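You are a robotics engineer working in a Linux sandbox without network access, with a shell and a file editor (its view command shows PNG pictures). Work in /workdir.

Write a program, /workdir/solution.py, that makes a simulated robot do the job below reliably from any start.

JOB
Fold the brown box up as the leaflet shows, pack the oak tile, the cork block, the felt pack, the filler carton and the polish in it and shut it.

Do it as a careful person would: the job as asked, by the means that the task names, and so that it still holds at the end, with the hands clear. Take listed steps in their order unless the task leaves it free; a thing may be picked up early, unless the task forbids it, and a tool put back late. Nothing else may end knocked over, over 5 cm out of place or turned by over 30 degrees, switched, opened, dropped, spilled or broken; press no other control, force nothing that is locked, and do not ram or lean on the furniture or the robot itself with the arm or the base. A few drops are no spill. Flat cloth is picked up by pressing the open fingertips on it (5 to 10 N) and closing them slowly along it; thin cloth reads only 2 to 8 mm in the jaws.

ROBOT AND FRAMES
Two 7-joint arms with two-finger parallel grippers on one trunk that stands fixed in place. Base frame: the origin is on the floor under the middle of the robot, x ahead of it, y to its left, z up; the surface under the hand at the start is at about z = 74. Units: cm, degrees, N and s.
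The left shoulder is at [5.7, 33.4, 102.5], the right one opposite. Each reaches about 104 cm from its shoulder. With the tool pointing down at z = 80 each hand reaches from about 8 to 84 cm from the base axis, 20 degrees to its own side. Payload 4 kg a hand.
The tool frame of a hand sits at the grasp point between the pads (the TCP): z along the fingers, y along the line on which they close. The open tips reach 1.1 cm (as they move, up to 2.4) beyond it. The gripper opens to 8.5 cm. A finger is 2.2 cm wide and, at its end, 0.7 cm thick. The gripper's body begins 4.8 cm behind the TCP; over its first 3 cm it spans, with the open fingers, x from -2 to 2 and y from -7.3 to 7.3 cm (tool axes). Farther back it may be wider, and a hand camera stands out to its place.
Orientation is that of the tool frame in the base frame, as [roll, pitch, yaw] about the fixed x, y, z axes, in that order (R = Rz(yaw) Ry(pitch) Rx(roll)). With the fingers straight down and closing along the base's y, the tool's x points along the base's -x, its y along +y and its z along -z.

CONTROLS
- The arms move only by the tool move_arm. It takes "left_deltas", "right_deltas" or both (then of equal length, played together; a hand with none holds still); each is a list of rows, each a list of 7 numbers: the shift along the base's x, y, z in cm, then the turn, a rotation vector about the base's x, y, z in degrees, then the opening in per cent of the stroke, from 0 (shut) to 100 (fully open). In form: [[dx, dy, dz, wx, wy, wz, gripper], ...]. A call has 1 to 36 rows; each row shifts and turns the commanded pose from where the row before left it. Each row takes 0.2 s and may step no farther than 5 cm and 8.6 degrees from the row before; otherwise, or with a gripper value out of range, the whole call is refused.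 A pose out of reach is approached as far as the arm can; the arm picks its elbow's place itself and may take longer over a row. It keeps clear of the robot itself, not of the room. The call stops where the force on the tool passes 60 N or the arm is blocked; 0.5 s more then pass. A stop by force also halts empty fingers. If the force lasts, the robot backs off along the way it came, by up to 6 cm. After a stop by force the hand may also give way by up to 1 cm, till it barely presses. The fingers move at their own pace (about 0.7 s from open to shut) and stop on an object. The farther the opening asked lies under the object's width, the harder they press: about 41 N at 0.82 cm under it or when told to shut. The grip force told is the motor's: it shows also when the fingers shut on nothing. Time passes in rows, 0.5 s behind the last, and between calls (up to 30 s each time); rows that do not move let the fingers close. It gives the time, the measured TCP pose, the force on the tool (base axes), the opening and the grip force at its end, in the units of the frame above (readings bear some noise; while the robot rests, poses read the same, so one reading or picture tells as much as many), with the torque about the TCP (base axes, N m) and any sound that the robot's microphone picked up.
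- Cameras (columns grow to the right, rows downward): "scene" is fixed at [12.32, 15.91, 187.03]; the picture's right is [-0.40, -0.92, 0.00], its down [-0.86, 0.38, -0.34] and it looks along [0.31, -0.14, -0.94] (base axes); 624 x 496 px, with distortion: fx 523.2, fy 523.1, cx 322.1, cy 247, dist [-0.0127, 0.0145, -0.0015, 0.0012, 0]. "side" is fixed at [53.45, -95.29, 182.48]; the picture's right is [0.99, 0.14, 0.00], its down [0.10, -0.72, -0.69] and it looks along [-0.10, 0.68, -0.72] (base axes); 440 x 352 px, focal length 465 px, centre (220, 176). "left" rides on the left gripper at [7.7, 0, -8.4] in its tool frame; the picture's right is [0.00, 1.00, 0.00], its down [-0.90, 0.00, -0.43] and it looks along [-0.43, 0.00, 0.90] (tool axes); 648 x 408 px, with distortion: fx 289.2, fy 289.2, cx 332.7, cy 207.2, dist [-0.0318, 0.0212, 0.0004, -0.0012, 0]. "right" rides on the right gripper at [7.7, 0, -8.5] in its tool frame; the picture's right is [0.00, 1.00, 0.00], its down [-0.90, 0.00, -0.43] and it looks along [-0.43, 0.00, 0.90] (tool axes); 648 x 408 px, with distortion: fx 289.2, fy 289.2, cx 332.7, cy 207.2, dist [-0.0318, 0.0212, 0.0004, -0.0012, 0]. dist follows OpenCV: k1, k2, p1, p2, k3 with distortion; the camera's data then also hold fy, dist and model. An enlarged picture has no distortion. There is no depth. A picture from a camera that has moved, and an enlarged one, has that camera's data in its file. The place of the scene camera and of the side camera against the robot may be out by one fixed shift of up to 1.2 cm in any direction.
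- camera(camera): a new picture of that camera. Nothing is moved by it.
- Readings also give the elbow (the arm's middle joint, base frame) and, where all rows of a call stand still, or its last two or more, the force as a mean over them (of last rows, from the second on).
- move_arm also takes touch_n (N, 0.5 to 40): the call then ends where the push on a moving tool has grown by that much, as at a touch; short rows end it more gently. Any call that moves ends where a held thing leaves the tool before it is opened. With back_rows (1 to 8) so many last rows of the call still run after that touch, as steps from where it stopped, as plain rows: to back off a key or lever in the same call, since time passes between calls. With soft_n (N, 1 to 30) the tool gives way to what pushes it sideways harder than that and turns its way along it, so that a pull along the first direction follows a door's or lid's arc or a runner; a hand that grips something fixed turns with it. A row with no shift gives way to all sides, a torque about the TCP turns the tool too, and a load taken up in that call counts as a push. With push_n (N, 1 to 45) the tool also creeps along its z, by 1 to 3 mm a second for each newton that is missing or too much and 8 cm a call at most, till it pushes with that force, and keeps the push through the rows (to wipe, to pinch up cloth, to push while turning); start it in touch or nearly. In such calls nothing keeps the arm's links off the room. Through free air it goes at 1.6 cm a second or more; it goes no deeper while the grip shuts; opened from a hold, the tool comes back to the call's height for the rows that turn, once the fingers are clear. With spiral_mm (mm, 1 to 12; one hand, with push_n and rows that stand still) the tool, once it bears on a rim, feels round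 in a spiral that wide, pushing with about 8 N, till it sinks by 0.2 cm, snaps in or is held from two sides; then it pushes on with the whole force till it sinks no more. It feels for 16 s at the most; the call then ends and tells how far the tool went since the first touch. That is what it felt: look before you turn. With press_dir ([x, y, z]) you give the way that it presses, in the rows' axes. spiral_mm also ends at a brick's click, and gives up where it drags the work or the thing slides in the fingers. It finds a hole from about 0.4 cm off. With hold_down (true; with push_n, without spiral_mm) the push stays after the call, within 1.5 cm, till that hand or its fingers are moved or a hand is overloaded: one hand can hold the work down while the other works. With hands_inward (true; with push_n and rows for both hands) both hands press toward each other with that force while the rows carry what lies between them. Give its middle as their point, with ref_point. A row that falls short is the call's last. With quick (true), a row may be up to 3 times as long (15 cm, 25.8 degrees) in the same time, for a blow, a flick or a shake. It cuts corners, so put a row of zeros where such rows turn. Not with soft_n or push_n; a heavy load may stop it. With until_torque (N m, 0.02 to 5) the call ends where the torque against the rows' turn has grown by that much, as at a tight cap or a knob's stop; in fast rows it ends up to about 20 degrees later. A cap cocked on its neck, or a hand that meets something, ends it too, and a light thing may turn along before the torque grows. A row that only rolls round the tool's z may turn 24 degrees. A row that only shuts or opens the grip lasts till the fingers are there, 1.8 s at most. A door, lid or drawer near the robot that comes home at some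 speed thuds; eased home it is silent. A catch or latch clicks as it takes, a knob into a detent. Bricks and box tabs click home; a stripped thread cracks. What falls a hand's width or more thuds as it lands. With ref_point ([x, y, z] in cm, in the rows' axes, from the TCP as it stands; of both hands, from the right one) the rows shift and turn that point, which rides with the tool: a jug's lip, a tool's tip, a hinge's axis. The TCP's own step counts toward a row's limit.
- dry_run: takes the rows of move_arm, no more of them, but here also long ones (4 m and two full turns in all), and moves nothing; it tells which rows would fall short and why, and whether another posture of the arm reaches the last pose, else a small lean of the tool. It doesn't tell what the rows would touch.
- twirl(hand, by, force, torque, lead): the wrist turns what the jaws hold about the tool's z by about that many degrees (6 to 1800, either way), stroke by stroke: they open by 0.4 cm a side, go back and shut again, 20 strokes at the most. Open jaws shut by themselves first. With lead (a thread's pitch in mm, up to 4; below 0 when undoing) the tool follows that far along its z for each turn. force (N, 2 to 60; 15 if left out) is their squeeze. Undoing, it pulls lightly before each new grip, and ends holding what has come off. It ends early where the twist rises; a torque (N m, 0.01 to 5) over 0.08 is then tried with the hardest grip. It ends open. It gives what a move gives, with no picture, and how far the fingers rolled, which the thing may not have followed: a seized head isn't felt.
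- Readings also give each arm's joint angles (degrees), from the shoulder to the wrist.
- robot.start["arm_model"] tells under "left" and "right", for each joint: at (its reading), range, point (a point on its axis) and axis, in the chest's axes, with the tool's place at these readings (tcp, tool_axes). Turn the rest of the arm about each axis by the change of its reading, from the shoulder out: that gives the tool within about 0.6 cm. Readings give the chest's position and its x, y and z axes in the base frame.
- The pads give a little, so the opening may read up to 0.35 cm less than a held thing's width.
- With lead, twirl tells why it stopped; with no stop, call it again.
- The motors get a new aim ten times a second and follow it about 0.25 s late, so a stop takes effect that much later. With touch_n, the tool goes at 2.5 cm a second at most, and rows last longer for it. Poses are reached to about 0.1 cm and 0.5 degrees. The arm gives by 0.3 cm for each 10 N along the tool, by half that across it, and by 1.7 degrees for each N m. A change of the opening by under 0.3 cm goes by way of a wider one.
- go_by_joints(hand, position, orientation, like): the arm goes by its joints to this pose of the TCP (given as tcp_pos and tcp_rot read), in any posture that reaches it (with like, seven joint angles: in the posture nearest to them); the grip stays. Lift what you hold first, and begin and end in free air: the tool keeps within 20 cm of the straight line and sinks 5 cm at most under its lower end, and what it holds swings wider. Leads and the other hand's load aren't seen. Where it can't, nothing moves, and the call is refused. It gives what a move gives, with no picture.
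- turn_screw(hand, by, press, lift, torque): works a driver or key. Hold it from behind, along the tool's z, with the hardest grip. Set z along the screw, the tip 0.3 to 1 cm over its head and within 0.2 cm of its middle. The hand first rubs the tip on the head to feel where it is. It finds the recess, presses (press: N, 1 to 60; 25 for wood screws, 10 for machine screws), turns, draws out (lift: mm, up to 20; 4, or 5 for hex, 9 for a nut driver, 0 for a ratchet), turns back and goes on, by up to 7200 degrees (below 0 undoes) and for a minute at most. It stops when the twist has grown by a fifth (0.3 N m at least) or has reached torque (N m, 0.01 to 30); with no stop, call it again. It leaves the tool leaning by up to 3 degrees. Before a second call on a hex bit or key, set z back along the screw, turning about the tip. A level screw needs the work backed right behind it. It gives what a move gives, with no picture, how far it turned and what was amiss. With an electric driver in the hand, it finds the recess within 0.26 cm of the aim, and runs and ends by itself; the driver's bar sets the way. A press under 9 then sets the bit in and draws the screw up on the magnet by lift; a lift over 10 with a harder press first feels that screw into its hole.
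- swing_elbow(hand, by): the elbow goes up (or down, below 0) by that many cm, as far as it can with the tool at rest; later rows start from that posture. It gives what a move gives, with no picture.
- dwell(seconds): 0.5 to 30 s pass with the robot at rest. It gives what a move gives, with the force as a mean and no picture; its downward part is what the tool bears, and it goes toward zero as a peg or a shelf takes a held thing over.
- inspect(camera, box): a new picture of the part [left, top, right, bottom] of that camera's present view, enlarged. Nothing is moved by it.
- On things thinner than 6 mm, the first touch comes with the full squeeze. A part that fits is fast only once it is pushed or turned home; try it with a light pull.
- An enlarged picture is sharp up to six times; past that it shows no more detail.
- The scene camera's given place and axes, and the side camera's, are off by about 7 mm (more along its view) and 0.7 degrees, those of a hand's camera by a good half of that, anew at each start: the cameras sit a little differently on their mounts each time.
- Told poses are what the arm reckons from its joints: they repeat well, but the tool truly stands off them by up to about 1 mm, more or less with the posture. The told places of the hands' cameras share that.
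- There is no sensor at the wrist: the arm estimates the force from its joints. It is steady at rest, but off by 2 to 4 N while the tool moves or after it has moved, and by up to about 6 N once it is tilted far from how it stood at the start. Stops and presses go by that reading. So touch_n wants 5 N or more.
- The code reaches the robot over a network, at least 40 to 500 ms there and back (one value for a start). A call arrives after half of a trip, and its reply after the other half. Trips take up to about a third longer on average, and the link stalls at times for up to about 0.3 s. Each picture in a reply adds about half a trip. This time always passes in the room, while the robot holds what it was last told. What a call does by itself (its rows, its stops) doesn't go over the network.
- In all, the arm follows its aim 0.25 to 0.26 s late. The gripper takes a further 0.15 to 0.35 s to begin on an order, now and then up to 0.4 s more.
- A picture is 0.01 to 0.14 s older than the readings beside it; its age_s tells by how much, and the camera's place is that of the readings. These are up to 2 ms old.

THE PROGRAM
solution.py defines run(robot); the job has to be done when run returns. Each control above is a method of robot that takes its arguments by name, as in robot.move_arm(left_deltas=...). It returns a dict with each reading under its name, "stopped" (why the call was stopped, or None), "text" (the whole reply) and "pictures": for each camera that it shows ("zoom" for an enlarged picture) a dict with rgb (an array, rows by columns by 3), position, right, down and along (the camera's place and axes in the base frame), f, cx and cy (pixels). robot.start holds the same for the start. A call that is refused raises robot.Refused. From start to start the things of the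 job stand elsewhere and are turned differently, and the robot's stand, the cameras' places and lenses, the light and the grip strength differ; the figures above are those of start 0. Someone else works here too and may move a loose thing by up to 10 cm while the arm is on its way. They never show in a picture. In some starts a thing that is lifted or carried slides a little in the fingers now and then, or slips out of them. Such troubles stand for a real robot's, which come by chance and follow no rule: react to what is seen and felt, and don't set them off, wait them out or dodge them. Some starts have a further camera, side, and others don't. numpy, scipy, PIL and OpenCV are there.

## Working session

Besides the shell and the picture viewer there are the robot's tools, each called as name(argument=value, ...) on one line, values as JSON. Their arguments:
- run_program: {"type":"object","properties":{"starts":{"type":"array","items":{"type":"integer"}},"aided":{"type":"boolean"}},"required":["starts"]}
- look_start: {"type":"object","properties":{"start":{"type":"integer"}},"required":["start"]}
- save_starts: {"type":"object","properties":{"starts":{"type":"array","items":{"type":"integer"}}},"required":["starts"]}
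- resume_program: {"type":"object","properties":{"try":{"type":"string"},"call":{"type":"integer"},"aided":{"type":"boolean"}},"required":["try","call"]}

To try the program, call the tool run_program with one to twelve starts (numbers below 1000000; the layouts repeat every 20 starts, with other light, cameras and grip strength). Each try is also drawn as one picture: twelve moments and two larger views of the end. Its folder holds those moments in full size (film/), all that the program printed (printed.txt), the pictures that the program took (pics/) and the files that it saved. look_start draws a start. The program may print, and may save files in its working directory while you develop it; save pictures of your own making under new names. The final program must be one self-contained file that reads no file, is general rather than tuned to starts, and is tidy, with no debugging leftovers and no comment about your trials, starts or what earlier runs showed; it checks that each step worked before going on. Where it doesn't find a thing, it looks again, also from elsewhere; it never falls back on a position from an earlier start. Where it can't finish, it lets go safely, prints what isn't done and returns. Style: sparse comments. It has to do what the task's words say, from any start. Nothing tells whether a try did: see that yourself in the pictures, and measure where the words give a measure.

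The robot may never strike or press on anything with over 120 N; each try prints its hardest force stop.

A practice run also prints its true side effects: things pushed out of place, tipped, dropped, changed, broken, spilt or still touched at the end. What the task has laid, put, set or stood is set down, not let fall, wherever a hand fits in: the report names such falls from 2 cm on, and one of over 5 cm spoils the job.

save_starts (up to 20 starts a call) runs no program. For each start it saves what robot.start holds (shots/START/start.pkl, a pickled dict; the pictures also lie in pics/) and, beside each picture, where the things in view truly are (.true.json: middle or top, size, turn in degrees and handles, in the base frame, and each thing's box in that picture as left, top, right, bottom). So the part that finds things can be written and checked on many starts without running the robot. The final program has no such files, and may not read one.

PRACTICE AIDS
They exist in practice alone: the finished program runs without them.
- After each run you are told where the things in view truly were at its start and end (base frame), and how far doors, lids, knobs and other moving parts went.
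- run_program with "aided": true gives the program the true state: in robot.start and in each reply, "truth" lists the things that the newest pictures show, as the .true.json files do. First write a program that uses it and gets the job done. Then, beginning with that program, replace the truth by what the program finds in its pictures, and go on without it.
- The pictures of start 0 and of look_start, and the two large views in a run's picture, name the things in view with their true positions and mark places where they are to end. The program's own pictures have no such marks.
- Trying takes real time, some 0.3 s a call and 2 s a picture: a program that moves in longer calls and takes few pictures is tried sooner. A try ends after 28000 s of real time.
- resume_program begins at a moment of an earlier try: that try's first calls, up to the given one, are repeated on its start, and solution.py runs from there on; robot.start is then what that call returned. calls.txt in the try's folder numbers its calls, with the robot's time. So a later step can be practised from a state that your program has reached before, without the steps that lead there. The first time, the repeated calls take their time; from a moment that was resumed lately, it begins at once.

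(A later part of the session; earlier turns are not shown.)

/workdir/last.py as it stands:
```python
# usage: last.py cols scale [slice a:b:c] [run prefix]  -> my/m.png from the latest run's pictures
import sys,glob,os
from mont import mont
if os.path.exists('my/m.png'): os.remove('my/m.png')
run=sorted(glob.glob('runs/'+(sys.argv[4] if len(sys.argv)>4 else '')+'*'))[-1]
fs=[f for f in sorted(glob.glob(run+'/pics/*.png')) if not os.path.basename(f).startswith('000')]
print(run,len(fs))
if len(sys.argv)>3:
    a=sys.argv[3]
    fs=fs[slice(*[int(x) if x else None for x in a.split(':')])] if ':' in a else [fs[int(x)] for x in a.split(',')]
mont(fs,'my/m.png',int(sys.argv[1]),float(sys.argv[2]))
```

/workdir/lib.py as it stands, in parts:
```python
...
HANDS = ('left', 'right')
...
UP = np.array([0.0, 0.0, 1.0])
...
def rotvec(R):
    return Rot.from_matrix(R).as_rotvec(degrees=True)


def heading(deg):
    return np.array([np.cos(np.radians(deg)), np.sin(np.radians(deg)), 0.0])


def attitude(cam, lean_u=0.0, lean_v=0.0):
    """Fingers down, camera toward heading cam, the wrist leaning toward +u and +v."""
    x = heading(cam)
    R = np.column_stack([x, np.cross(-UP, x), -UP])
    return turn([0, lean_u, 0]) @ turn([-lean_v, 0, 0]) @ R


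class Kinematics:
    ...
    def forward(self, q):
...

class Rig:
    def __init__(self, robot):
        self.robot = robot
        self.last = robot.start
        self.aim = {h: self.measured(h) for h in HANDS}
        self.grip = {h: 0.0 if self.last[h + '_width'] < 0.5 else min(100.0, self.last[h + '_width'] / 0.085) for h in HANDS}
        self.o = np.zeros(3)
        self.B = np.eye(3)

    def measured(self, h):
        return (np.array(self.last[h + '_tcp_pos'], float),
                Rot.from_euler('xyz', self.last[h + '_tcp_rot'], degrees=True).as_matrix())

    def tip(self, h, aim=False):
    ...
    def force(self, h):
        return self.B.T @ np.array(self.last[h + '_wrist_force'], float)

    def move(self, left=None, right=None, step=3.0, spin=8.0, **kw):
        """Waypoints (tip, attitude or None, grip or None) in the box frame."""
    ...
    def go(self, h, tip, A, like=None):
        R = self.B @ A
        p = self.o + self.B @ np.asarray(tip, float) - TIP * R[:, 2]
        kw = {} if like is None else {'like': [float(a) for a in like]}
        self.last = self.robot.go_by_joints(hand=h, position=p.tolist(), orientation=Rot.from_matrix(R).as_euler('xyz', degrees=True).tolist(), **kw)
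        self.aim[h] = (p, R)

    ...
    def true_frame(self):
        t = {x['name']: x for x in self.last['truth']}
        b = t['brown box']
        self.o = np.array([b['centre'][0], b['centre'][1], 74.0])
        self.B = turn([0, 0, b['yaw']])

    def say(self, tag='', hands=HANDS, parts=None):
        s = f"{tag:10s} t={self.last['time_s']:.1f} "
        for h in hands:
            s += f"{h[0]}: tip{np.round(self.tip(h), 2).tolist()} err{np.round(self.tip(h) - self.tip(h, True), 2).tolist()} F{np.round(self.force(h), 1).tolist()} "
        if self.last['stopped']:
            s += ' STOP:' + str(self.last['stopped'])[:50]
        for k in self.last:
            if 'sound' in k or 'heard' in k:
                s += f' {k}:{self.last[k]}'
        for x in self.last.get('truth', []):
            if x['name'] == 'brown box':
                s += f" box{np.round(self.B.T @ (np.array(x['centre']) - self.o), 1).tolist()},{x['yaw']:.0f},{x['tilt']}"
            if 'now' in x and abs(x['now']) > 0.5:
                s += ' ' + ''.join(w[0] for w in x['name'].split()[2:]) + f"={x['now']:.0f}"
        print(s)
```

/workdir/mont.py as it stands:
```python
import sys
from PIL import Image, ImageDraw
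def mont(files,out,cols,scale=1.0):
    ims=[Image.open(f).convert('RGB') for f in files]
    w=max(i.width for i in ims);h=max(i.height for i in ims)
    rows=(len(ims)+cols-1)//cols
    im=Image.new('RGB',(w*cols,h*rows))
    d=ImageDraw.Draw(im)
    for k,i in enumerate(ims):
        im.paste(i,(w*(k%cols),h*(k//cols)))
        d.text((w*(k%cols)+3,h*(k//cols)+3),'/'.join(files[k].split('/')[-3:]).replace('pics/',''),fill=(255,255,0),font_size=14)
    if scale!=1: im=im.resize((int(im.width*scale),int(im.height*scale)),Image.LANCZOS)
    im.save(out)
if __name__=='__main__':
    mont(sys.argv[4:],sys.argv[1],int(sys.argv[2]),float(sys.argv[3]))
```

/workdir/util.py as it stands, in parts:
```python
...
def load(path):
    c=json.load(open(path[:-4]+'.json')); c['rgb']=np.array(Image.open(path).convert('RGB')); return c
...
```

View /workdir/my/m.png

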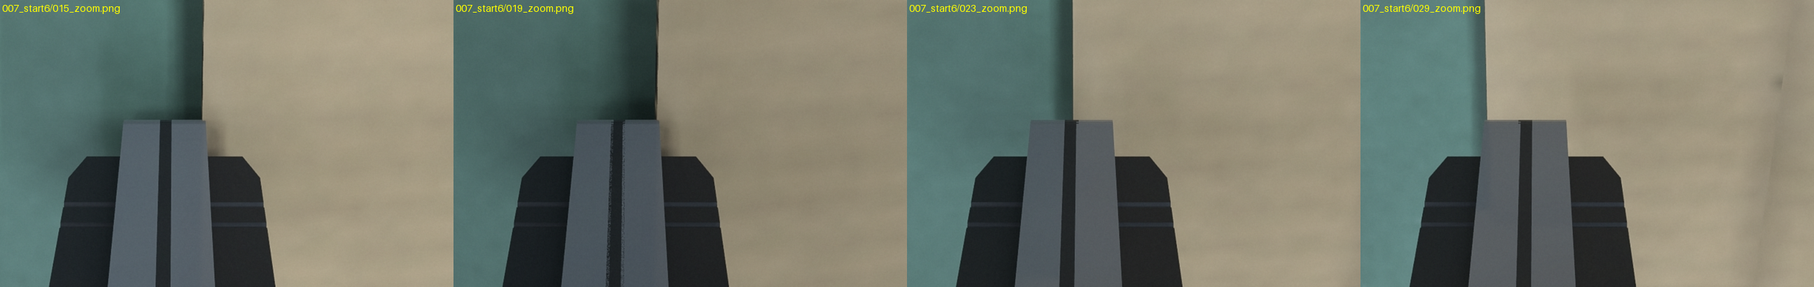

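```bash
cd /workdir; cat > dev.py <<'EOF'

# ---- development harness ----
import pickle, base64, traceback
class Spy:
    def __init__(self, robot):
        self.robot, self.start, self.Refused = robot, robot.start, robot.Refused
        self.n = CALL0; self.truth = robot.start.get('truth', []); self.log = []
    def __getattr__(self, name):
        f = getattr(self.robot, name)
        def call(**kw):
            self.n += 1
            r = f(**kw)
            if 'truth' in r: self.truth = r['truth']
            return r
        return call
SAVED = {}
def checkpoint(g, name):
    SAVED[name] = (g.robot.n, pickle.dumps({k: v for k, v in g.__dict__.items() if k not in ('robot', 'last', 'kin')}))
    print(f'== checkpoint {name} call {g.robot.n}')
def restore(g):
    if STATE: g.__dict__.update(pickle.loads(base64.b64decode(STATE)))
_say = Rig.say
def say(g, tag='', *a, **k):
    g.robot.log.append(dict(tag=tag, aim=dict(g.aim), o=g.o, B=g.B, **{k_: v for k_, v in g.last.items() if k_ not in ('pictures', 'text')}))
    _say(g, tag, *a, **k)
Rig.say = say
def run(robot):
    spy = Spy(robot)
    g = Rig(spy); restore(g)
    try:
        trial(g, spy)
    finally:
        pickle.dump(SAVED, open('saved.pkl', 'wb')); pickle.dump(spy.log, open('log.pkl', 'wb'))
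EOF
cat > mk.py <<'EOF'
# usage: mk.py trial.py [run-prefix checkpoint]
import sys,glob,pickle,base64
state,n='',0
if len(sys.argv)>2:
    run=sorted(glob.glob(f'runs/{sys.argv[2]}*'))[-1]
    n,s=pickle.load(open(glob.glob(run+'/**/saved.pkl',recursive=True)[0],'rb'))[sys.argv[3]]
    state=base64.b64encode(s).decode(); print('resume',run,n)
open('solution.py','w').write(open('lib.py').read()+f'\nSTATE={state!r}\nCALL0={n}\n'+open('dev.py').read()+open(sys.argv[1]).read())
compile(open('solution.py').read(),'solution.py','exec')
EOF
cat > e1.py <<'EOF'
def trial(g,robot):
    g.true_frame()
    AR=attitude(0,0,0)
    AL=attitude(90,0,0); lead=0.72
    g.move(right=[([6,0,3],AR,100)],left=[([-16.5,0,1],AL)])
    g.move(right=[([6,0,-0.8],)]*3); g.say('free')
    g.move(right=[([5.3,-0.3,-3.8],)]*3,step=0.6); g.say('down')
    def P(a,ov): return [-10.15-lead-(4.92-ov)*np.cos(np.radians(a)),0,(4.92)*np.sin(np.radians(a))]
    g.move(left=[([-16.5,0,-0.2],)]*2)
    g.move(left=[(P(-1,1.0),)]*3,step=1); g.say('in')
    g.move(left=[(P(1,1.8),)]*3,step=1); g.say('in')
    for a in (5,9,13,18,24,30,38,46):
        g.move(left=[(P(a,1.8),)]*3); g.say(f'arc{a}',['left'])
        if a in (9,24,46): robot.inspect(camera='left',box=[250,180,450,310])
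    g.move(left=[([-17.5,0,3.5],)]*3,step=0.5); g.say('rel')
    g.last=robot.dwell(seconds=5); g.say('dw',[])
    checkpoint(g,'a')
EOF
python3 mk.py e1.py; sed -i 's/^CALL0=0/CALL0=4/' solution.py
```

```text
(no output)
```

resume_program(try="003_start6", call=4, aided=true)

```text
start 6: the program ran to its end; ended at 62 s after 19 calls; force stops 0; side effects: kit box is still touched; picture: runs/008_start6/film.png
truly, at the start (base frame, cm): brown box middle [56.0, 3.6, 74.1], turned -7.0 degrees; oak tile middle [70.5, 50.8, 74.9], turned 162.0 degrees; brown box inside top [56.0, 3.8, 74.3], turned -7.0 degrees; cork block middle [50.4, 53.1, 74.9], turned 1.0 degrees; felt pack middle [41.2, -23.9, 74.9], turned -175.0 degrees; filler carton middle [61.7, -33.3, 74.8], turned -79.0 degrees; polish middle [43.1, -35.5, 74.9], turned -130.0 degrees; brown box left lid wing middle [47.8, 31.0, 74.1], turned to 0.0 degrees (shut 90.0, open 0.0); brown box lid middle [59.3, 29.2, 74.1], turned to 0.0 degrees (shut 90.0, open 0.0); brown box left back ear middle [45.2, 18.2, 74.1], turned to 0.0 degrees (shut 90.0, open 0.0); brown box left front ear middle [41.8, -7.9, 74.1], turned to -0.0 degrees (shut 90.0, open 0.0); brown box back wall middle [57.7, 16.7, 74.1], turned to -0.0 degrees (shut 90.0, open 0.0); brown box inner wall middle [53.7, -14.9, 74.1], turned to 0.0 degrees (shut 90.0, open 0.0); brown box lid flap middle [60.8, 41.2, 74.1], turned to 0.0 degrees (shut 90.0, open 0.0); brown box wall top middle [54.0, -12.1, 74.1], turned to 0.0 degrees (shut 90.0, open 0.0); brown box front wall middle [54.4, -9.4, 74.1], turned to -0.0 degrees (shut 90.0, open 0.0)
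truly, at the end (base frame, cm): brown box middle [56.5, 3.7, 74.1], turned -7.0 degrees; oak tile middle [70.5, 50.8, 74.9], turned 162.0 degrees; brown box inside top [56.5, 3.8, 74.3], turned -7.0 degrees; cork block middle [50.4, 53.1, 74.9], turned 1.0 degrees; felt pack middle [41.2, -23.9, 74.9], turned -175.0 degrees; filler carton middle [61.7, -33.3, 74.8], turned -79.0 degrees; polish middle [43.1, -35.5, 74.9], turned -130.0 degrees; brown box right side middle [69.0, 2.1, 74.2], turned to 0.1 degrees (shut 90.0, open 0.0); brown box left side middle [44.0, 5.2, 74.5], turned to 8.8 degrees (shut 90.0, open 0.0); brown box front wall middle [54.9, -9.4, 74.2], turned to 0.1 degrees (shut 90.0, open 0.0); brown box back wall middle [58.1, 16.7, 74.1], turned to 0.1 degrees (shut 90.0, open 0.0); brown box right front ear middle [67.3, -11.1, 74.2], turned to 0.1 degrees (shut 90.0, open 0.0); brown box right back ear middle [70.6, 15.1, 74.2], turned to 0.1 degrees (shut 90.0, open 0.0); brown box left front ear middle [42.4, -7.9, 74.5], turned to 0.1 degrees (shut 90.0, open 0.0); brown box left back ear middle [45.7, 18.2, 74.5], turned to 0.1 degrees (shut 90.0, open 0.0); brown box wall top middle [54.5, -12.1, 74.2], turned to -0.0 degrees (shut 90.0, open 0.0)
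truly, parts that move: brown box left lid wing turns from 90 (shut) to 0 (open) degrees: 0 at the start, 0 to 0 on the way, 0 at the end; brown box lid turns from 90 (shut) to 0 (open) degrees: 0 at the start, 0 to 0 on the way, 0 at the end; brown box left back ear turns from 90 (shut) to 0 (open) degrees: 0 at the start, 0 to 0.1 on the way, 0.1 at the end; brown box left front ear turns from 90 (shut) to 0 (open) degrees: -0 at the start, -0 to 0.1 on the way, 0.1 at the end; brown box back wall turns from 90 (shut) to 0 (open) degrees: -0 at the start, -0 to 0.1 on the way, 0.1 at the end; brown box inner wall turns from 90 (shut) to 0 (open) degrees: 0 at the start, 0 to 0 on the way, 0 at the end; brown box lid flap turns from 90 (shut) to 0 (open) degrees: 0 at the start, 0 to 0 on the way, 0 at the end; brown box wall top turns from 90 (shut) to 0 (open) degrees: 0 at the start, 0 to 0 on the way, -0 at the end
free       t=32.9 l: tip[-16.52, -0.1, 1.1] err[-0.02, -0.1, 0.1] F[0.4, 1.2, 1.5] r: tip[5.86, -0.03, -0.75] err[-0.14, -0.03, 0.05] F[-0.7, 1.3, 0.4]  box[0.0, 0.0, 0.1],-7,0
down       t=35.1 l: tip[-16.57, -0.11, 1.13] err[-0.07, -0.11, 0.13] F[1.9, 0.7, 1.0] r: tip[5.93, -0.03, -1.06] err[0.63, 0.27, 2.74] F[-1.5, -2.1, 33.8]  box[0.0, 0.0, 0.1],-7,0
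in         t=39.7 l: tip[-15.56, -0.14, 0.01] err[-0.77, -0.14, 0.1] F[-13.0, 0.6, 6.5] r: tip[5.93, -0.03, -1.06] err[0.63, 0.27, 2.74] F[-1.3, -2.5, 33.3]  box[0.0, 0.0, 0.1],-7,0
in         t=41.8 l: tip[-15.11, -0.17, 0.03] err[-1.12, -0.17, -0.06] F[-16.1, 1.7, 5.6] r: tip[6.33, -0.01, -1.08] err[1.03, 0.29, 2.72] F[3.7, -0.8, 30.4]  box[0.4, 0.0, 0.1],-7,0
arc5       t=43.4 l: tip[-15.09, -0.16, 0.11] err[-1.11, -0.16, -0.32] F[-13.3, 1.3, 0.5]  box[0.5, 0.1, 0.1],-7,0 ls=1
arc9       t=45.1 l: tip[-15.04, -0.14, 0.42] err[-1.09, -0.14, -0.35] F[-13.0, 0.0, -1.3]  box[0.5, 0.1, 0.1],-7,0 ls=5
arc13      t=47.1 l: tip[-14.98, -0.12, 0.81] err[-1.07, -0.12, -0.3] F[-13.3, 0.3, -2.3]  box[0.5, 0.2, 0.1],-7,0 ls=9
arc18      t=48.8 l: tip[-14.89, -0.13, 1.17] err[-1.05, -0.13, -0.35] F[-14.0, 0.3, -2.1]  box[0.5, 0.2, 0.1],-7,0 ls=13
arc24      t=50.4 l: tip[-14.74, -0.11, 1.66] err[-1.02, -0.11, -0.34] F[-14.0, 0.4, -0.5]  box[0.5, 0.2, 0.1],-7,0 ls=19
arc30      t=52.4 l: tip[-14.46, -0.12, 2.24] err[-0.89, -0.12, -0.22] F[-14.0, 2.1, -1.0]  box[0.5, 0.2, 0.1],-7,0 ls=26
SHORT [('left hand out of reach, approached as far as the arm can', 'row 1 (row 1: the arm would meet the other arm; short by 0.6 cm and 0.0 degrees)')]
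arc38      t=53.2 l: tip[-14.45, -0.12, 2.25] err[0.0, 0.0, 0.0] F[-14.0, 2.3, -0.5]  box[0.5, 0.2, 0.1],-7,0 ls=26
SHORT [('left hand out of reach, approached as far as the arm can', 'row 1 (row 1: the arm would meet the other arm; short by 1.9 cm and 0.0 degrees)')]
arc46      t=54.0 l: tip[-14.44, -0.12, 2.26] err[0.0, 0.0, 0.0] F[-14.2, 2.3, 0.0]  box[0.5, 0.2, 0.1],-7,0 ls=27
rel        t=56.6 l: tip[-16.62, -0.01, 3.76] err[0.88, -0.01, 0.26] F[0.8, 1.1, 0.2] r: tip[6.36, -0.04, -1.1] err[1.06, 0.26, 2.7] F[4.4, -1.0, 30.4]  box[0.5, 0.2, 0.1],-7,0 ls=9
dw         t=62.3  box[0.5, 0.2, 0.1],-7,0 ls=9
== checkpoint a call 23
```

```bash
cd /workdir
python3 - <<'EOF'
s=open('lib.py').read()
s=s.replace('''

class Rig:
    def __init__(self, robot):
        self.robot = robot
''','''
    def swivel(self, points):
        """Angle of the elbow round the line from shoulder to wrist: 0 is up, outward is positive."""
        line = unit(points[5] - points[1])
        out = unit(np.cross(UP, line))
        elbow = points[3] - points[1]
        return np.degrees(np.arctan2(np.sign(points[1][1]) * (elbow @ out), elbow @ np.cross(line, out)))

    def solve(self, p, R, swivel, q):
        q = np.array(q, float)
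        for _ in range(40):
            t, T, points, axes = self.forward(q)
            err = np.r_[p - t, 20 * np.radians(rotvec(R @ T.T))]
            off = swivel - self.swivel(points)
            if np.linalg.norm(err) < 0.05 and abs(off) < 1:
                return (q + 180) % 360 - 180
            J = np.vstack([np.cross(axes, t - points).T, 20 * axes.T])
            dq = np.degrees(J.T @ np.linalg.solve(J @ J.T + 0.5 * np.eye(6), err))
            null = np.linalg.svd(J)[2][-1]
            slope = self.swivel(self.forward(q + null)[2]) - self.swivel(points)
            dq += null * np.clip(off * slope / (slope ** 2 + 0.002), -15, 15)
            q += dq * min(1.0, 35 / np.abs(dq).max())
        return None

    def posture(self, p, R, q):
        best, cost = None, np.inf
        for swivel in (35, 25, 45, 15, 55, 5, 65):
            if abs(swivel - 35) >= cost:
                break
            s = self.solve(p, R, swivel, q)
            if s is not None:
                room = np.minimum(s - self.lo, self.hi - s)
                c = abs(swivel - 35) + 3 * np.maximum(0, np.array([10, 10, 10, 5, 10, 8, 25]) - room).sum()
                if room.min() > 0 and c < cost:
                    best, cost = s, c
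        return best


class Rig:
    def __init__(self, robot):
        self.robot = robot
        start = robot.start
        self.kin = {h: Kinematics(start['arm_model'][h], np.array(start['chest position']), start['chest axes']) for h in HANDS}
''')
s=s.replace('''def heading(deg):''','''def unit(v):
    return np.asarray(v, float) / np.linalg.norm(v)


def heading(deg):''')
s=s.replace('''        kw = {} if like is None else {'like': [float(a) for a in like]}
''','''        like = self.kin[h].posture(p, R, self.last[h + '_joint angles'])
        kw = {} if like is None else {'like': [float(a) for a in like]}
''')
s=s.replace('''F{np.round(self.force(h), 1).tolist()} "''','''F{np.round(self.force(h), 1).tolist()} sw{self.kin[h].swivel(self.kin[h].forward(np.array(self.last[h + '_joint angles']))[2]):.0f} "''')
s=s.replace("        print(s)\n","        print(s.replace(', ', ','))\n")
open('lib.py','w').write(s)
EOF
cat > e1.py <<'EOF'
def trial(g,robot):
    g.true_frame()
    AR=attitude(0,6,0)
    AL=attitude(180,-2,0); lead=1.1
    g.move(left=[([-16.7,0,10],AL,0)],right=[([5,-12,20],attitude(90)),([5,0,10],AR)]); g.say('over')
    print(g.last['left_joint angles'],g.last['right_joint angles'])
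    g.move(right=[([5,0,-0.8],)]*2,left=[([-16.7,0,0.5],)])
    g.move(right=[([4.3,-0.3,-3.6],)]*2,left=[([-16.7,0,-0.2],)],step=0.8); g.say('down')
    def P(a,ov): return [-10.15-lead-(4.92-ov)*np.cos(np.radians(a)),0,(4.92-0.3*ov)*np.sin(np.radians(a))]
    g.move(left=[(P(-1,1.0),),(P(1,1.6),)]+[(P(a,1.6),) for a in (6,14,24,36,48)],step=1); g.say('lift')
    g.move(left=[([-10.15-lead-0.15,0,3.6],)]*2,step=0.7); g.say('90',['left'])
    g.move(left=[([-15,0,3.6],)]*2,step=0.7); g.say('rel',['left'])
    for a in (105,120,135):
        c,s=np.cos(np.radians(a)),np.sin(np.radians(a))
        g.move(left=[([-11.5,0,3.8],),([-10.15-lead-0.15-3.8*c,0,3.8*s],)]+[([-10.15-lead-0.15-3.8*c,0,3.8*s],)]*2,step=0.7); g.say(str(a),['left'])
        g.move(left=[([-11.5,0,3.8],),([-15,0,3.6],)],step=0.7); g.say('rel',[])
        g.last=robot.dwell(seconds=4); g.say('dw',[])
        checkpoint(g,str(a))
    robot.camera(camera='right')
EOF
python3 mk.py e1.py
```

```text
(no output)
```

run_program(starts=[6], aided=true)

```text
start 6: the program ran to its end; ended at 45 s after 16 calls; force stops 0; side effects: kit box is still touched; picture: runs/009_start6/film.png
truly, at the start (base frame, cm): brown box middle [56.0, 3.6, 74.1], turned -7.0 degrees; oak tile middle [70.5, 50.8, 74.9], turned 162.0 degrees; brown box inside top [56.0, 3.8, 74.3], turned -7.0 degrees; cork block middle [50.4, 53.1, 74.9], turned 1.0 degrees; felt pack middle [41.2, -23.9, 74.9], turned -175.0 degrees; filler carton middle [61.7, -33.3, 74.8], turned -79.0 degrees; polish middle [43.1, -35.5, 74.9], turned -130.0 degrees; brown box left lid wing middle [47.8, 31.0, 74.1], turned to 0.0 degrees (shut 90.0, open 0.0); brown box lid middle [59.3, 29.2, 74.1], turned to 0.0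 degrees (shut 90.0, open 0.0); brown box left back ear middle [45.2, 18.2, 74.1], turned to 0.0 degrees (shut 90.0, open 0.0); brown box left front ear middle [41.8, -7.9, 74.1], turned to -0.0 degrees (shut 90.0, open 0.0); brown box back wall middle [57.7, 16.7, 74.1], turned to -0.0 degrees (shut 90.0, open 0.0); brown box inner wall middle [53.7, -14.9, 74.1], turned to 0.0 degrees (shut 90.0, open 0.0); brown box lid flap middle [60.8, 41.2, 74.1], turned to 0.0 degrees (shut 90.0, open 0.0); brown box wall top middle [54.0, -12.1, 74.1], turned to 0.0 degrees (shut 90.0, open 0.0); brown box front wall middle [54.4, -9.4, 74.1], turned to -0.0 degrees (shut 90.0, open 0.0)
truly, at the end (base frame, cm): brown box middle [56.5, 3.7, 74.1], turned -7.0 degrees; oak tile middle [70.5, 50.8, 74.9], turned 162.0 degrees; brown box inside top [56.5, 3.8, 74.3], turned -7.0 degrees; cork block middle [50.4, 53.1, 74.9], turned 1.0 degrees; felt pack middle [41.2, -23.9, 74.9], turned -175.0 degrees; polish middle [43.1, -35.5, 74.9], turned -130.0 degrees; brown box left side middle [44.5, 5.2, 75.7], turned to 38.7 degrees (shut 90.0, open 0.0); brown box right side middle [69.0, 2.1, 74.2], turned to 0.1 degrees (shut 90.0, open 0.0); brown box front wall middle [54.8, -9.3, 74.2], turned to 0.1 degrees (shut 90.0, open 0.0); brown box left front ear middle [42.9, -7.9, 75.7], turned to 0.1 degrees (shut 90.0, open 0.0); brown box back wall middle [58.2, 16.7, 74.1], turned to 0.1 degrees (shut 90.0, open 0.0); brown box left back ear middle [46.2, 18.2, 75.7], turned to 0.1 degrees (shut 90.0, open 0.0); brown box right front ear middle [67.3, -11.1, 74.2], turned to 0.1 degrees (shut 90.0, open 0.0); brown box right back ear middle [70.7, 15.0, 74.2], turned to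 0.3 degrees (shut 90.0, open 0.0); brown box wall top middle [54.5, -12.1, 74.2], turned to -0.0 degrees (shut 90.0, open 0.0); brown box inner wall middle [54.1, -14.8, 74.2], turned to -0.0 degrees (shut 90.0, open 0.0)
truly, parts that move: brown box left lid wing turns from 90 (shut) to 0 (open) degrees: 0 at the start, 0 to 0 on the way, 0 at the end; brown box lid turns from 90 (shut) to 0 (open) degrees: 0 at the start, 0 to 0 on the way, 0 at the end; brown box left back ear turns from 90 (shut) to 0 (open) degrees: 0 at the start, 0 to 0.1 on the way, 0.1 at the end; brown box left front ear turns from 90 (shut) to 0 (open) degrees: -0 at the start, -0 to 0.1 on the way, 0.1 at the end; brown box back wall turns from 90 (shut) to 0 (open) degrees: -0 at the start, -0 to 0.1 on the way, 0.1 at the end; brown box inner wall turns from 90 (shut) to 0 (open) degrees: 0 at the start, 0 to 0 on the way, -0 at the end; brown box lid flap turns from 90 (shut) to 0 (open) degrees: 0 at the start, 0 to 0 on the way, 0 at the end; brown box wall top turns from 90 (shut) to 0 (open) degrees: 0 at the start, 0 to 0 on the way, -0 at the end
over       t=5.8 l: tip[-16.71,0.01,9.97] err[-0.01,0.01,-0.03] F[1.4,1.2,1.5] sw31 r: tip[4.9,-0.08,9.98] err[-0.1,-0.08,-0.02] F[-0.9,-0.1,-0.6] sw0  box[0.0,0.0,0.1],-7,0
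[7.6, 38.5, -49.8, 105.4, 38.8, 52.8, 111.4] [31.8, 62.3, 2.0, 36.6, -5.4, 86.0, -37.0]
down       t=9.0 l: tip[-16.71,-0.03,0.06] err[-0.01,-0.03,0.26] F[1.1,1.8,8.4] sw29 r: tip[4.96,-0.04,-1.01] err[0.66,0.26,2.59] F[-3.1,-4.5,32.8] sw-0  box[0.0,0.0,0.1],-7,0
lift       t=11.2 l: tip[-14.5,0.04,3.23] err[-1.03,0.04,-0.07] F[-15.5,2.5,4.3] sw32 r: tip[5.42,-0.05,-1.02] err[1.12,0.25,2.58] F[3.5,-0.6,29.5] sw-1  box[0.5,0.2,0.1],-7,0 ls=40
90         t=12.7 l: tip[-11.51,0.02,4.86] err[-0.11,0.02,1.26] F[-9.0,6.2,27.0] sw32  box[0.5,0.2,0.1],-7,0 ls=82
rel        t=14.7 l: tip[-15.02,0.06,3.64] err[-0.02,0.06,0.04] F[2.5,-0.7,0.0] sw31  box[0.5,0.2,0.1],-7,0 ls=39
105        t=17.3 l: tip[-10.37,0.03,3.67] err[0.04,0.03,0.0] F[0.5,0.5,0.7] sw33  box[0.5,0.2,0.1],-7,0 ls=39
rel        t=19.5  box[0.5,0.2,0.1],-7,0 ls=39
dw         t=24.1  box[0.5,0.2,0.1],-7,0 ls=39
== checkpoint 105 call 9
120        t=26.9 l: tip[-9.48,0.03,3.28] err[0.02,0.03,-0.01] F[-0.9,0.3,1.4] sw33  box[0.5,0.2,0.1],-7,0 ls=39
rel        t=29.4  box[0.5,0.2,0.1],-7,0 ls=39
dw         t=34.0  box[0.5,0.2,0.1],-7,0 ls=39
== checkpoint 120 call 12
135        t=37.2 l: tip[-8.72,0.01,2.68] err[-0.01,0.01,-0.01] F[-0.5,0.2,0.8] sw33  box[0.5,0.2,0.1],-7,0 ls=39
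rel        t=40.0  box[0.5,0.2,0.1],-7,0 ls=39
dw         t=44.6  box[0.5,0.2,0.1],-7,0 ls=39
== checkpoint 135 call 15
```

```bash
cd /workdir; cat > e1.py <<'EOF'
def trial(g,robot):
    g.true_frame()
    lead=1.1
    AL=attitude(180,0,0)
    def Q(a,d=1.2):
        c,s=np.cos(np.radians(a)),np.sin(np.radians(a))
        if a<=90: return [-10.15-lead-0.15*s-4.92*c,0,0.15+4.92*s-d]
        return [-10.15-lead-0.15*s-(4.92-d)*c,0,0.15+(4.92-d)*s-0.15*c]
    g.move(left=[([-16.5,0,3.6],AL),([-16.3,0,1.9],)])
    prev=40
    for a in (90,110,120,130):
        g.move(left=[(Q(b),) for b in np.linspace(prev,a,5)]+[(Q(a),)]*2,step=1.2); g.say(str(a),['left'])
        prev=a-45
        g.move(left=[(Q(b),) for b in np.linspace(a,prev,3)],step=2); g.say('rel',['left'])
        if a==110:
            g.last=robot.dwell(seconds=6); g.say('dw',[])
        checkpoint(g,str(a))
    robot.camera(camera='right')
    robot.camera(camera='left')
EOF
python3 mk.py e1.py 009 105
```

```text
resume runs/009_start6 9
```

resume_program(try="009_start6", call=9, aided=true)

```text
start 6: the program ran to its end; ended at 47 s after 12 calls; force stops 0; side effects: kit box is still touched; kit box left side is still touched; picture: runs/010_start6/film.png
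truly, at the start (base frame, cm): brown box middle [56.0, 3.6, 74.1], turned -7.0 degrees; oak tile middle [70.5, 50.8, 74.9], turned 162.0 degrees; brown box inside top [56.0, 3.8, 74.3], turned -7.0 degrees; cork block middle [50.4, 53.1, 74.9], turned 1.0 degrees; felt pack middle [41.2, -23.9, 74.9], turned -175.0 degrees; filler carton middle [61.7, -33.3, 74.8], turned -79.0 degrees; polish middle [43.1, -35.5, 74.9], turned -130.0 degrees; brown box left lid wing middle [47.8, 31.0, 74.1], turned to 0.0 degrees (shut 90.0, open 0.0); brown box lid middle [59.3, 29.2, 74.1], turned to 0.0 degrees (shut 90.0, open 0.0); brown box left back ear middle [45.2, 18.2, 74.1], turned to 0.0 degrees (shut 90.0, open 0.0); brown box left front ear middle [41.8, -7.9, 74.1], turned to -0.0 degrees (shut 90.0, open 0.0); brown box back wall middle [57.7, 16.7, 74.1], turned to -0.0 degrees (shut 90.0, open 0.0); brown box inner wall middle [53.7, -14.9, 74.1], turned to 0.0 degrees (shut 90.0, open 0.0); brown box lid flap middle [60.8, 41.2, 74.1], turned to 0.0 degrees (shut 90.0, open 0.0); brown box wall top middle [54.0, -12.1, 74.1], turned to 0.0 degrees (shut 90.0, open 0.0); brown box front wall middle [54.4, -9.4, 74.1], turned to -0.0 degrees (shut 90.0, open 0.0)
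truly, at the end (base frame, cm): brown box middle [56.5, 3.7, 74.1], turned -7.0 degrees; oak tile middle [70.5, 50.8, 74.9], turned 162.0 degrees; brown box inside top [56.5, 3.8, 74.3], turned -7.0 degrees; cork block middle [50.4, 53.1, 74.9], turned 1.0 degrees; felt pack middle [41.2, -23.9, 74.9], turned -175.0 degrees; polish middle [43.1, -35.5, 74.9], turned -130.0 degrees; brown box left side middle [46.3, 5.0, 76.6], turned to 85.9 degrees (shut 90.0, open 0.0); brown box right side middle [69.0, 2.1, 74.2], turned to 0.1 degrees (shut 90.0, open 0.0); brown box left back ear middle [47.9, 18.0, 76.6], turned to 0.1 degrees (shut 90.0, open 0.0); brown box left front ear middle [44.6, -8.2, 76.6], turned to 0.1 degrees (shut 90.0, open 0.0); brown box front wall middle [54.8, -9.3, 74.2], turned to 0.1 degrees (shut 90.0, open 0.0); brown box back wall middle [58.2, 16.7, 74.1], turned to 0.1 degrees (shut 90.0, open 0.0); brown box right front ear middle [67.3, -11.1, 74.2], turned to 0.1 degrees (shut 90.0, open 0.0); brown box right back ear middle [70.7, 15.0, 74.2], turned to 0.3 degrees (shut 90.0, open 0.0); brown box wall top middle [54.5, -12.1, 74.2], turned to -0.0 degrees (shut 90.0, open 0.0); brown box inner wall middle [54.1, -14.8, 74.2], turned to -0.0 degrees (shut 90.0, open 0.0)
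truly, parts that move: brown box left lid wing turns from 90 (shut) to 0 (open) degrees: 0 at the start, 0 to 0 on the way, 0 at the end; brown box lid turns from 90 (shut) to 0 (open) degrees: 0 at the start, 0 to 0 on the way, 0 at the end; brown box left back ear turns from 90 (shut) to 0 (open) degrees: 0 at the start, 0 to 0.1 on the way, 0.1 at the end; brown box left front ear turns from 90 (shut) to 0 (open) degrees: -0 at the start, -0 to 0.1 on the way, 0.1 at the end; brown box back wall turns from 90 (shut) to 0 (open) degrees: -0 at the start, -0 to 0.1 on the way, 0.1 at the end; brown box inner wall turns from 90 (shut) to 0 (open) degrees: 0 at the start, 0 to 0 on the way, -0 at the end; brown box lid flap turns from 90 (shut) to 0 (open) degrees: 0 at the start, 0 to 0 on the way, 0 at the end; brown box wall top turns from 90 (shut) to 0 (open) degrees: 0 at the start, 0 to 0 on the way, -0 at the end
90         t=27.5 l: tip[-11.62,-0.04,3.88] err[-0.22,-0.04,0.01] F[-3.9,1.3,2.7] sw34  box[0.0,0.0,0.1],-7,0 ls=87
rel        t=29.4 l: tip[-14.86,0.01,2.39] err[-0.02,0.01,-0.04] F[0.4,0.7,2.6] sw32  box[0.0,0.0,0.1],-7,0 ls=44
== checkpoint 90 call 12
110        t=32.1 l: tip[-10.25,-0.07,3.72] err[-0.13,-0.07,0.02] F[-5.0,0.1,3.8] sw34  box[0.0,0.0,0.1],-7,0 ls=108
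rel        t=33.3 l: tip[-13.42,0.0,3.34] err[0.04,0.0,-0.07] F[1.0,0.4,1.2] sw33  box[0.0,0.0,0.1],-7,0 ls=65
dw         t=39.9  box[0.0,0.0,0.1],-7,0 ls=65
== checkpoint 110 call 15
120        t=41.9 l: tip[-9.57,-0.01,3.49] err[-0.05,-0.01,0.04] F[-5.0,0.6,3.8] sw35  box[0.0,0.0,0.1],-7,0 ls=119
rel        t=43.1 l: tip[-12.58,0.02,3.64] err[0.09,0.02,-0.06] F[2.0,0.3,-0.2] sw33  box[0.0,0.0,0.1],-7,0 ls=76
== checkpoint 120 call 17
130        t=45.2 l: tip[-9.11,0.0,3.15] err[-0.14,0.0,0.05] F[-4.8,0.8,3.7] sw35  box[0.0,0.0,0.1],-7,0 ls=128
rel        t=46.4 l: tip[-11.73,-0.01,3.85] err[0.09,-0.01,-0.0] F[2.2,-1.5,1.8] sw33  box[0.0,0.0,0.1],-7,0 ls=86
== checkpoint 130 call 19
```

```bash
cd /workdir; python3 last.py 2 1
```

```text
runs/010_start6 2
```

View /workdir/my/m.png

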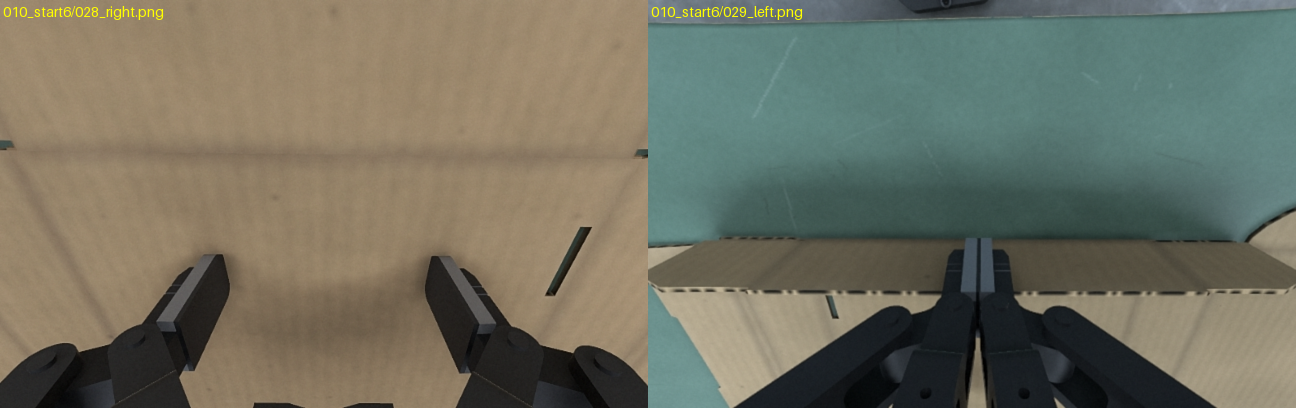

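```bash
cd /workdir; cat > e1.py <<'EOF'
def trial(g,robot):
    lead=1.1
    def Q(a,d=1.2):
        c,s=np.cos(np.radians(a)),np.sin(np.radians(a))
        if a<=90: return [-10.15-lead-0.15*s-4.92*c,0,0.15+4.92*s-d]
        return [-10.15-lead-0.15*s-(4.92-d)*c,0,0.15+(4.92-d)*s-0.15*c]
    g.move(left=[(Q(b),) for b in (70,50)],step=2); g.say('rel',[])
    g.last=robot.dwell(seconds=4); g.say('dw',[])
    for a,w in ((130,5),(150,0),(170,0)):
        g.move(left=[(Q(b),) for b in np.linspace(60,a,7)]+[(Q(a),)]*1,step=1.7); g.say(str(a),['left'])
        if w: g.last=robot.dwell(seconds=w); g.say('dw',['left'])
        g.move(left=[(Q(b),) for b in np.linspace(a,50,5)],step=3); g.say('rel',[])
        checkpoint(g,str(a))
    g.last=robot.dwell(seconds=10); g.say('dw',[])
EOF
python3 mk.py e1.py 010 130
```

```text
resume runs/010_start6 19
```

resume_program(try="010_start6", call=19, aided=true)

```text
start 6: the program ran to its end; ended at 80 s after 10 calls; force stops 0; side effects: kit box is still touched; picture: runs/011_start6/film.png
truly, at the start (base frame, cm): brown box middle [56.0, 3.6, 74.1], turned -7.0 degrees; oak tile middle [70.5, 50.8, 74.9], turned 162.0 degrees; brown box inside top [56.0, 3.8, 74.3], turned -7.0 degrees; cork block middle [50.4, 53.1, 74.9], turned 1.0 degrees; felt pack middle [41.2, -23.9, 74.9], turned -175.0 degrees; filler carton middle [61.7, -33.3, 74.8], turned -79.0 degrees; polish middle [43.1, -35.5, 74.9], turned -130.0 degrees; brown box left lid wing middle [47.8, 31.0, 74.1], turned to 0.0 degrees (shut 90.0, open 0.0); brown box lid middle [59.3, 29.2, 74.1], turned to 0.0 degrees (shut 90.0, open 0.0); brown box left back ear middle [45.2, 18.2, 74.1], turned to 0.0 degrees (shut 90.0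, open 0.0); brown box left front ear middle [41.8, -7.9, 74.1], turned to -0.0 degrees (shut 90.0, open 0.0); brown box back wall middle [57.7, 16.7, 74.1], turned to -0.0 degrees (shut 90.0, open 0.0); brown box inner wall middle [53.7, -14.9, 74.1], turned to 0.0 degrees (shut 90.0, open 0.0); brown box lid flap middle [60.8, 41.2, 74.1], turned to 0.0 degrees (shut 90.0, open 0.0); brown box wall top middle [54.0, -12.1, 74.1], turned to 0.0 degrees (shut 90.0, open 0.0); brown box front wall middle [54.4, -9.4, 74.1], turned to -0.0 degrees (shut 90.0, open 0.0)
truly, at the end (base frame, cm): brown box middle [56.5, 3.7, 74.1], turned -7.0 degrees; oak tile middle [70.5, 50.8, 74.9], turned 162.0 degrees; brown box inside top [56.5, 3.9, 74.3], turned -7.0 degrees; cork block middle [50.4, 53.1, 74.9], turned 1.0 degrees; felt pack middle [41.2, -23.9, 74.9], turned -175.0 degrees; filler carton middle [61.7, -33.3, 74.8], turned -79.0 degrees; polish middle [43.1, -35.5, 74.9], turned -130.0 degrees; brown box left side middle [46.2, 5.0, 76.6], turned to 83.9 degrees (shut 90.0, open 0.0); brown box right side middle [69.0, 2.1, 74.2], turned to 0.1 degrees (shut 90.0, open 0.0); brown box left back ear middle [46.4, 17.8, 76.4], turned to -30.5 degrees (shut 90.0, open 0.0); brown box left front ear middle [43.1, -7.5, 76.4], turned to -30.5 degrees (shut 90.0, open 0.0); brown box front wall middle [54.8, -9.3, 74.2], turned to 0.1 degrees (shut 90.0, open 0.0); brown box back wall middle [58.2, 16.7, 74.1], turned to 0.1 degrees (shut 90.0, open 0.0); brown box right front ear middle [67.3, -11.0, 74.2], turned to 0.1 degrees (shut 90.0, open 0.0); brown box right back ear middle [70.7, 15.1, 74.2], turned to 0.3 degrees (shut 90.0, open 0.0); brown box wall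 top middle [54.5, -12.1, 74.2], turned to -0.0 degrees (shut 90.0, open 0.0)
truly, parts that move: brown box left lid wing turns from 90 (shut) to 0 (open) degrees: 0 at the start, 0 to 0 on the way, 0 at the end; brown box lid turns from 90 (shut) to 0 (open) degrees: 0 at the start, 0 to 0 on the way, 0 at the end; brown box left back ear turns from 90 (shut) to 0 (open) degrees: 0 at the start, -35.6 to 0.1 on the way, -30.5 at the end; brown box left front ear turns from 90 (shut) to 0 (open) degrees: -0 at the start, -35.7 to 0.1 on the way, -30.5 at the end; brown box back wall turns from 90 (shut) to 0 (open) degrees: -0 at the start, -0 to 0.1 on the way, 0.1 at the end; brown box inner wall turns from 90 (shut) to 0 (open) degrees: 0 at the start, 0 to 0 on the way, 0 at the end; brown box lid flap turns from 90 (shut) to 0 (open) degrees: 0 at the start, 0 to 0 on the way, 0 at the end; brown box wall top turns from 90 (shut) to 0 (open) degrees: 0 at the start, 0 to 0 on the way, -0 at the end
rel        t=47.4  box[0.0,0.0,0.1],-7,0 ls=66
dw         t=52.0  box[0.0,0.0,0.1],-7,0 ls=66
130        t=54.3 l: tip[-9.01,0.0,3.12] err[-0.04,0.0,0.02] F[-4.9,1.6,4.6] sw35  box[0.0,0.0,0.1],-7,0 ls=129
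dw         t=59.9 l: tip[-9.0,0.0,3.12] err[-0.03,0.0,0.02] F[-4.6,1.7,4.4] sw35  box[0.0,0.0,0.1],-7,0 ls=130
rel        t=61.5  box[0.0,0.0,0.1],-7,0 ls=76
== checkpoint 130 call 24
150        t=63.8 l: tip[-8.42,0.01,2.54] err[-0.32,0.01,0.4] F[-9.2,0.7,12.5] sw35  box[0.0,0.0,0.1],-7,0 ls=142 lbe=-14 lfe=-14
rel        t=65.4  box[0.0,0.0,0.1],-7,0 ls=79 lbe=-3 lfe=-3
== checkpoint 150 call 26
170        t=67.6 l: tip[-8.13,0.0,2.07] err[-0.52,0.0,1.13] F[-17.6,6.2,26.4] sw35  box[0.0,0.0,0.1],-7,0 ls=150 lbe=-36 lfe=-36
rel        t=69.2  box[0.0,0.0,0.1],-7,0 ls=84 lbe=-30 lfe=-30
== checkpoint 170 call 28
dw         t=79.8  box[0.0,0.0,0.1],-7,0 ls=84 lbe=-30 lfe=-30
```

```bash
cd /workdir; tail -4 runs/010_start6/calls.txt
```

```text
18 45.2 s move_arm
19 46.4 s move_arm
20 46.5 s camera
21 46.7 s camera
```

```bash
cd /workdir; cat > e1.py <<'EOF'
def trial(g,robot):
    import time
    t0=time.time()
    lead=1.1
    def Q(a,d=1.2):
        c,s=np.cos(np.radians(a)),np.sin(np.radians(a))
        if a<=90: return [-10.15-lead-0.15*s-4.92*c,0,0.15+4.92*s-d]
        return [-10.15-lead-0.15*s-(4.92-d)*c,0,0.15+(4.92-d)*s-0.15*c]
    for a,w in ((130,0),(130,0),(130,0),(130,3),(130,10),(130,30),(136,10)):
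        g.move(left=[(Q(b),) for b in np.linspace(80,a,4)]+[(Q(a),)]*1,step=2.5); g.say(str(a),[])
        if w: g.last=robot.dwell(seconds=w); g.say('dw%d'%w,['left'])
        g.move(left=[(Q(b),) for b in np.linspace(a,50,4)],step=3); g.say('rel %.0f'%(time.time()-t0),[])
    checkpoint(g,'up')
    g.last=robot.dwell(seconds=30); g.say('dw %.0f'%(time.time()-t0),[])
EOF
python3 mk.py e1.py 010 130
```

```text
resume runs/010_start6 19
```

resume_program(try="010_start6", call=19, aided=true)

```text
start 6: the program ran to its end; ended at 155 s after 19 calls; force stops 0; side effects: kit box is still touched; picture: runs/012_start6/film.png
truly, at the start (base frame, cm): brown box middle [56.0, 3.6, 74.1], turned -7.0 degrees; oak tile middle [70.5, 50.8, 74.9], turned 162.0 degrees; brown box inside top [56.0, 3.8, 74.3], turned -7.0 degrees; cork block middle [50.4, 53.1, 74.9], turned 1.0 degrees; felt pack middle [41.2, -23.9, 74.9], turned -175.0 degrees; filler carton middle [61.7, -33.3, 74.8], turned -79.0 degrees; polish middle [43.1, -35.5, 74.9], turned -130.0 degrees; brown box left lid wing middle [47.8, 31.0, 74.1], turned to 0.0 degrees (shut 90.0, open 0.0); brown box lid middle [59.3, 29.2, 74.1], turned to 0.0 degrees (shut 90.0, open 0.0); brown box left back ear middle [45.2, 18.2, 74.1], turned to 0.0 degrees (shut 90.0, open 0.0); brown box left front ear middle [41.8, -7.9, 74.1], turned to -0.0 degrees (shut 90.0, open 0.0); brown box back wall middle [57.7, 16.7, 74.1], turned to -0.0 degrees (shut 90.0, open 0.0); brown box inner wall middle [53.7, -14.9, 74.1], turned to 0.0 degrees (shut 90.0, open 0.0); brown box lid flap middle [60.8, 41.2, 74.1], turned to 0.0 degrees (shut 90.0, open 0.0); brown box wall top middle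 [54.0, -12.1, 74.1], turned to 0.0 degrees (shut 90.0, open 0.0); brown box front wall middle [54.4, -9.4, 74.1], turned to -0.0 degrees (shut 90.0, open 0.0)
truly, at the end (base frame, cm): brown box middle [56.5, 3.7, 74.1], turned -7.0 degrees; oak tile middle [70.5, 50.8, 74.9], turned 162.0 degrees; brown box inside top [56.5, 3.9, 74.3], turned -7.0 degrees; cork block middle [50.4, 53.1, 74.9], turned 1.0 degrees; felt pack middle [41.2, -23.9, 74.9], turned -175.0 degrees; filler carton middle [61.7, -33.3, 74.8], turned -79.0 degrees; polish middle [43.1, -35.5, 74.9], turned -130.0 degrees; brown box left side middle [46.0, 5.1, 76.6], turned to 80.0 degrees (shut 90.0, open 0.0); brown box right side middle [69.0, 2.1, 74.2], turned to 0.1 degrees (shut 90.0, open 0.0); brown box left back ear middle [47.6, 18.1, 76.5], turned to -0.9 degrees (shut 90.0, open 0.0); brown box left front ear middle [44.2, -8.0, 76.6], turned to -0.9 degrees (shut 90.0, open 0.0); brown box front wall middle [54.8, -9.3, 74.2], turned to 0.1 degrees (shut 90.0, open 0.0); brown box back wall middle [58.2, 16.8, 74.1], turned to 0.1 degrees (shut 90.0, open 0.0); brown box right front ear middle [67.3, -11.0, 74.2], turned to 0.1 degrees (shut 90.0, open 0.0); brown box right back ear middle [70.6, 15.1, 74.2], turned to 0.3 degrees (shut 90.0, open 0.0); brown box wall top middle [54.4, -12.1, 74.2], turned to -0.0 degrees (shut 90.0, open 0.0)
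truly, parts that move: brown box left lid wing turns from 90 (shut) to 0 (open) degrees: 0 at the start, 0 to 0 on the way, 0 at the end; brown box lid turns from 90 (shut) to 0 (open) degrees: 0 at the start, 0 to 0 on the way, 0 at the end; brown box left back ear turns from 90 (shut) to 0 (open) degrees: 0 at the start, -0.9 to 0.1 on the way, -0.9 at the end; brown box left front ear turns from 90 (shut) to 0 (open) degrees: -0 at the start, -0.9 to 0.1 on the way, -0.9 at the end; brown box back wall turns from 90 (shut) to 0 (open) degrees: -0 at the start, -0 to 0.1 on the way, 0.1 at the end; brown box inner wall turns from 90 (shut) to 0 (open) degrees: 0 at the start, 0 to 0 on the way, 0 at the end; brown box lid flap turns from 90 (shut) to 0 (open) degrees: 0 at the start, 0 to 0 on the way, 0 at the end; brown box wall top turns from 90 (shut) to 0 (open) degrees: 0 at the start, 0 to 0 on the way, -0 at the end
130        t=48.0  box[0.0,0.0,0.1],-7,0 ls=129
rel 7      t=49.5  box[0.0,0.0,0.1],-7,0 ls=70
130        t=51.3  box[0.0,0.0,0.1],-7,0 ls=129
rel 15     t=52.7  box[0.0,0.0,0.1],-7,0 ls=72
130        t=54.5  box[0.0,0.0,0.1],-7,0 ls=129
rel 23     t=55.9  box[0.0,0.0,0.1],-7,0 ls=73
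130        t=57.8  box[0.0,0.0,0.1],-7,0 ls=129
dw3        t=61.4 l: tip[-9.0,-0.06,3.08] err[-0.03,-0.06,-0.02] F[-3.4,0.4,3.2] sw35  box[0.0,0.0,0.1],-7,0 ls=130
rel 35     t=62.8  box[0.0,0.0,0.1],-7,0 ls=76
130        t=64.7  box[0.0,0.0,0.1],-7,0 ls=129
dw10       t=75.3 l: tip[-9.06,-0.05,3.08] err[-0.09,-0.05,-0.02] F[-4.8,1.8,3.0] sw35  box[0.0,0.0,0.1],-7,0 ls=129
rel 59     t=76.8  box[0.0,0.0,0.1],-7,0 ls=77
130        t=78.6  box[0.0,0.0,0.1],-7,0 ls=130
dw30       t=109.2 l: tip[-9.03,-0.09,3.08] err[-0.06,-0.09,-0.02] F[-3.4,-0.0,2.7] sw35  box[0.0,0.0,0.1],-7,0 ls=130
rel 120    t=110.7  box[0.0,0.0,0.1],-7,0 ls=77
136        t=112.5  box[0.0,0.0,0.1],-7,0 ls=135 lfe=-1 lbe=-1
dw10       t=123.1 l: tip[-8.77,-0.11,2.87] err[-0.09,-0.11,0.03] F[-4.4,-0.1,3.4] sw35  box[0.0,0.0,0.1],-7,0 ls=135 lfe=-1 lbe=-1
rel 145    t=124.5  box[0.0,0.0,0.1],-7,0 ls=80 lbe=-1 lfe=-1
== checkpoint up call 37
dw 191     t=155.1  box[0.0,0.0,0.1],-7,0 ls=80 lbe=-1 lfe=-1
```

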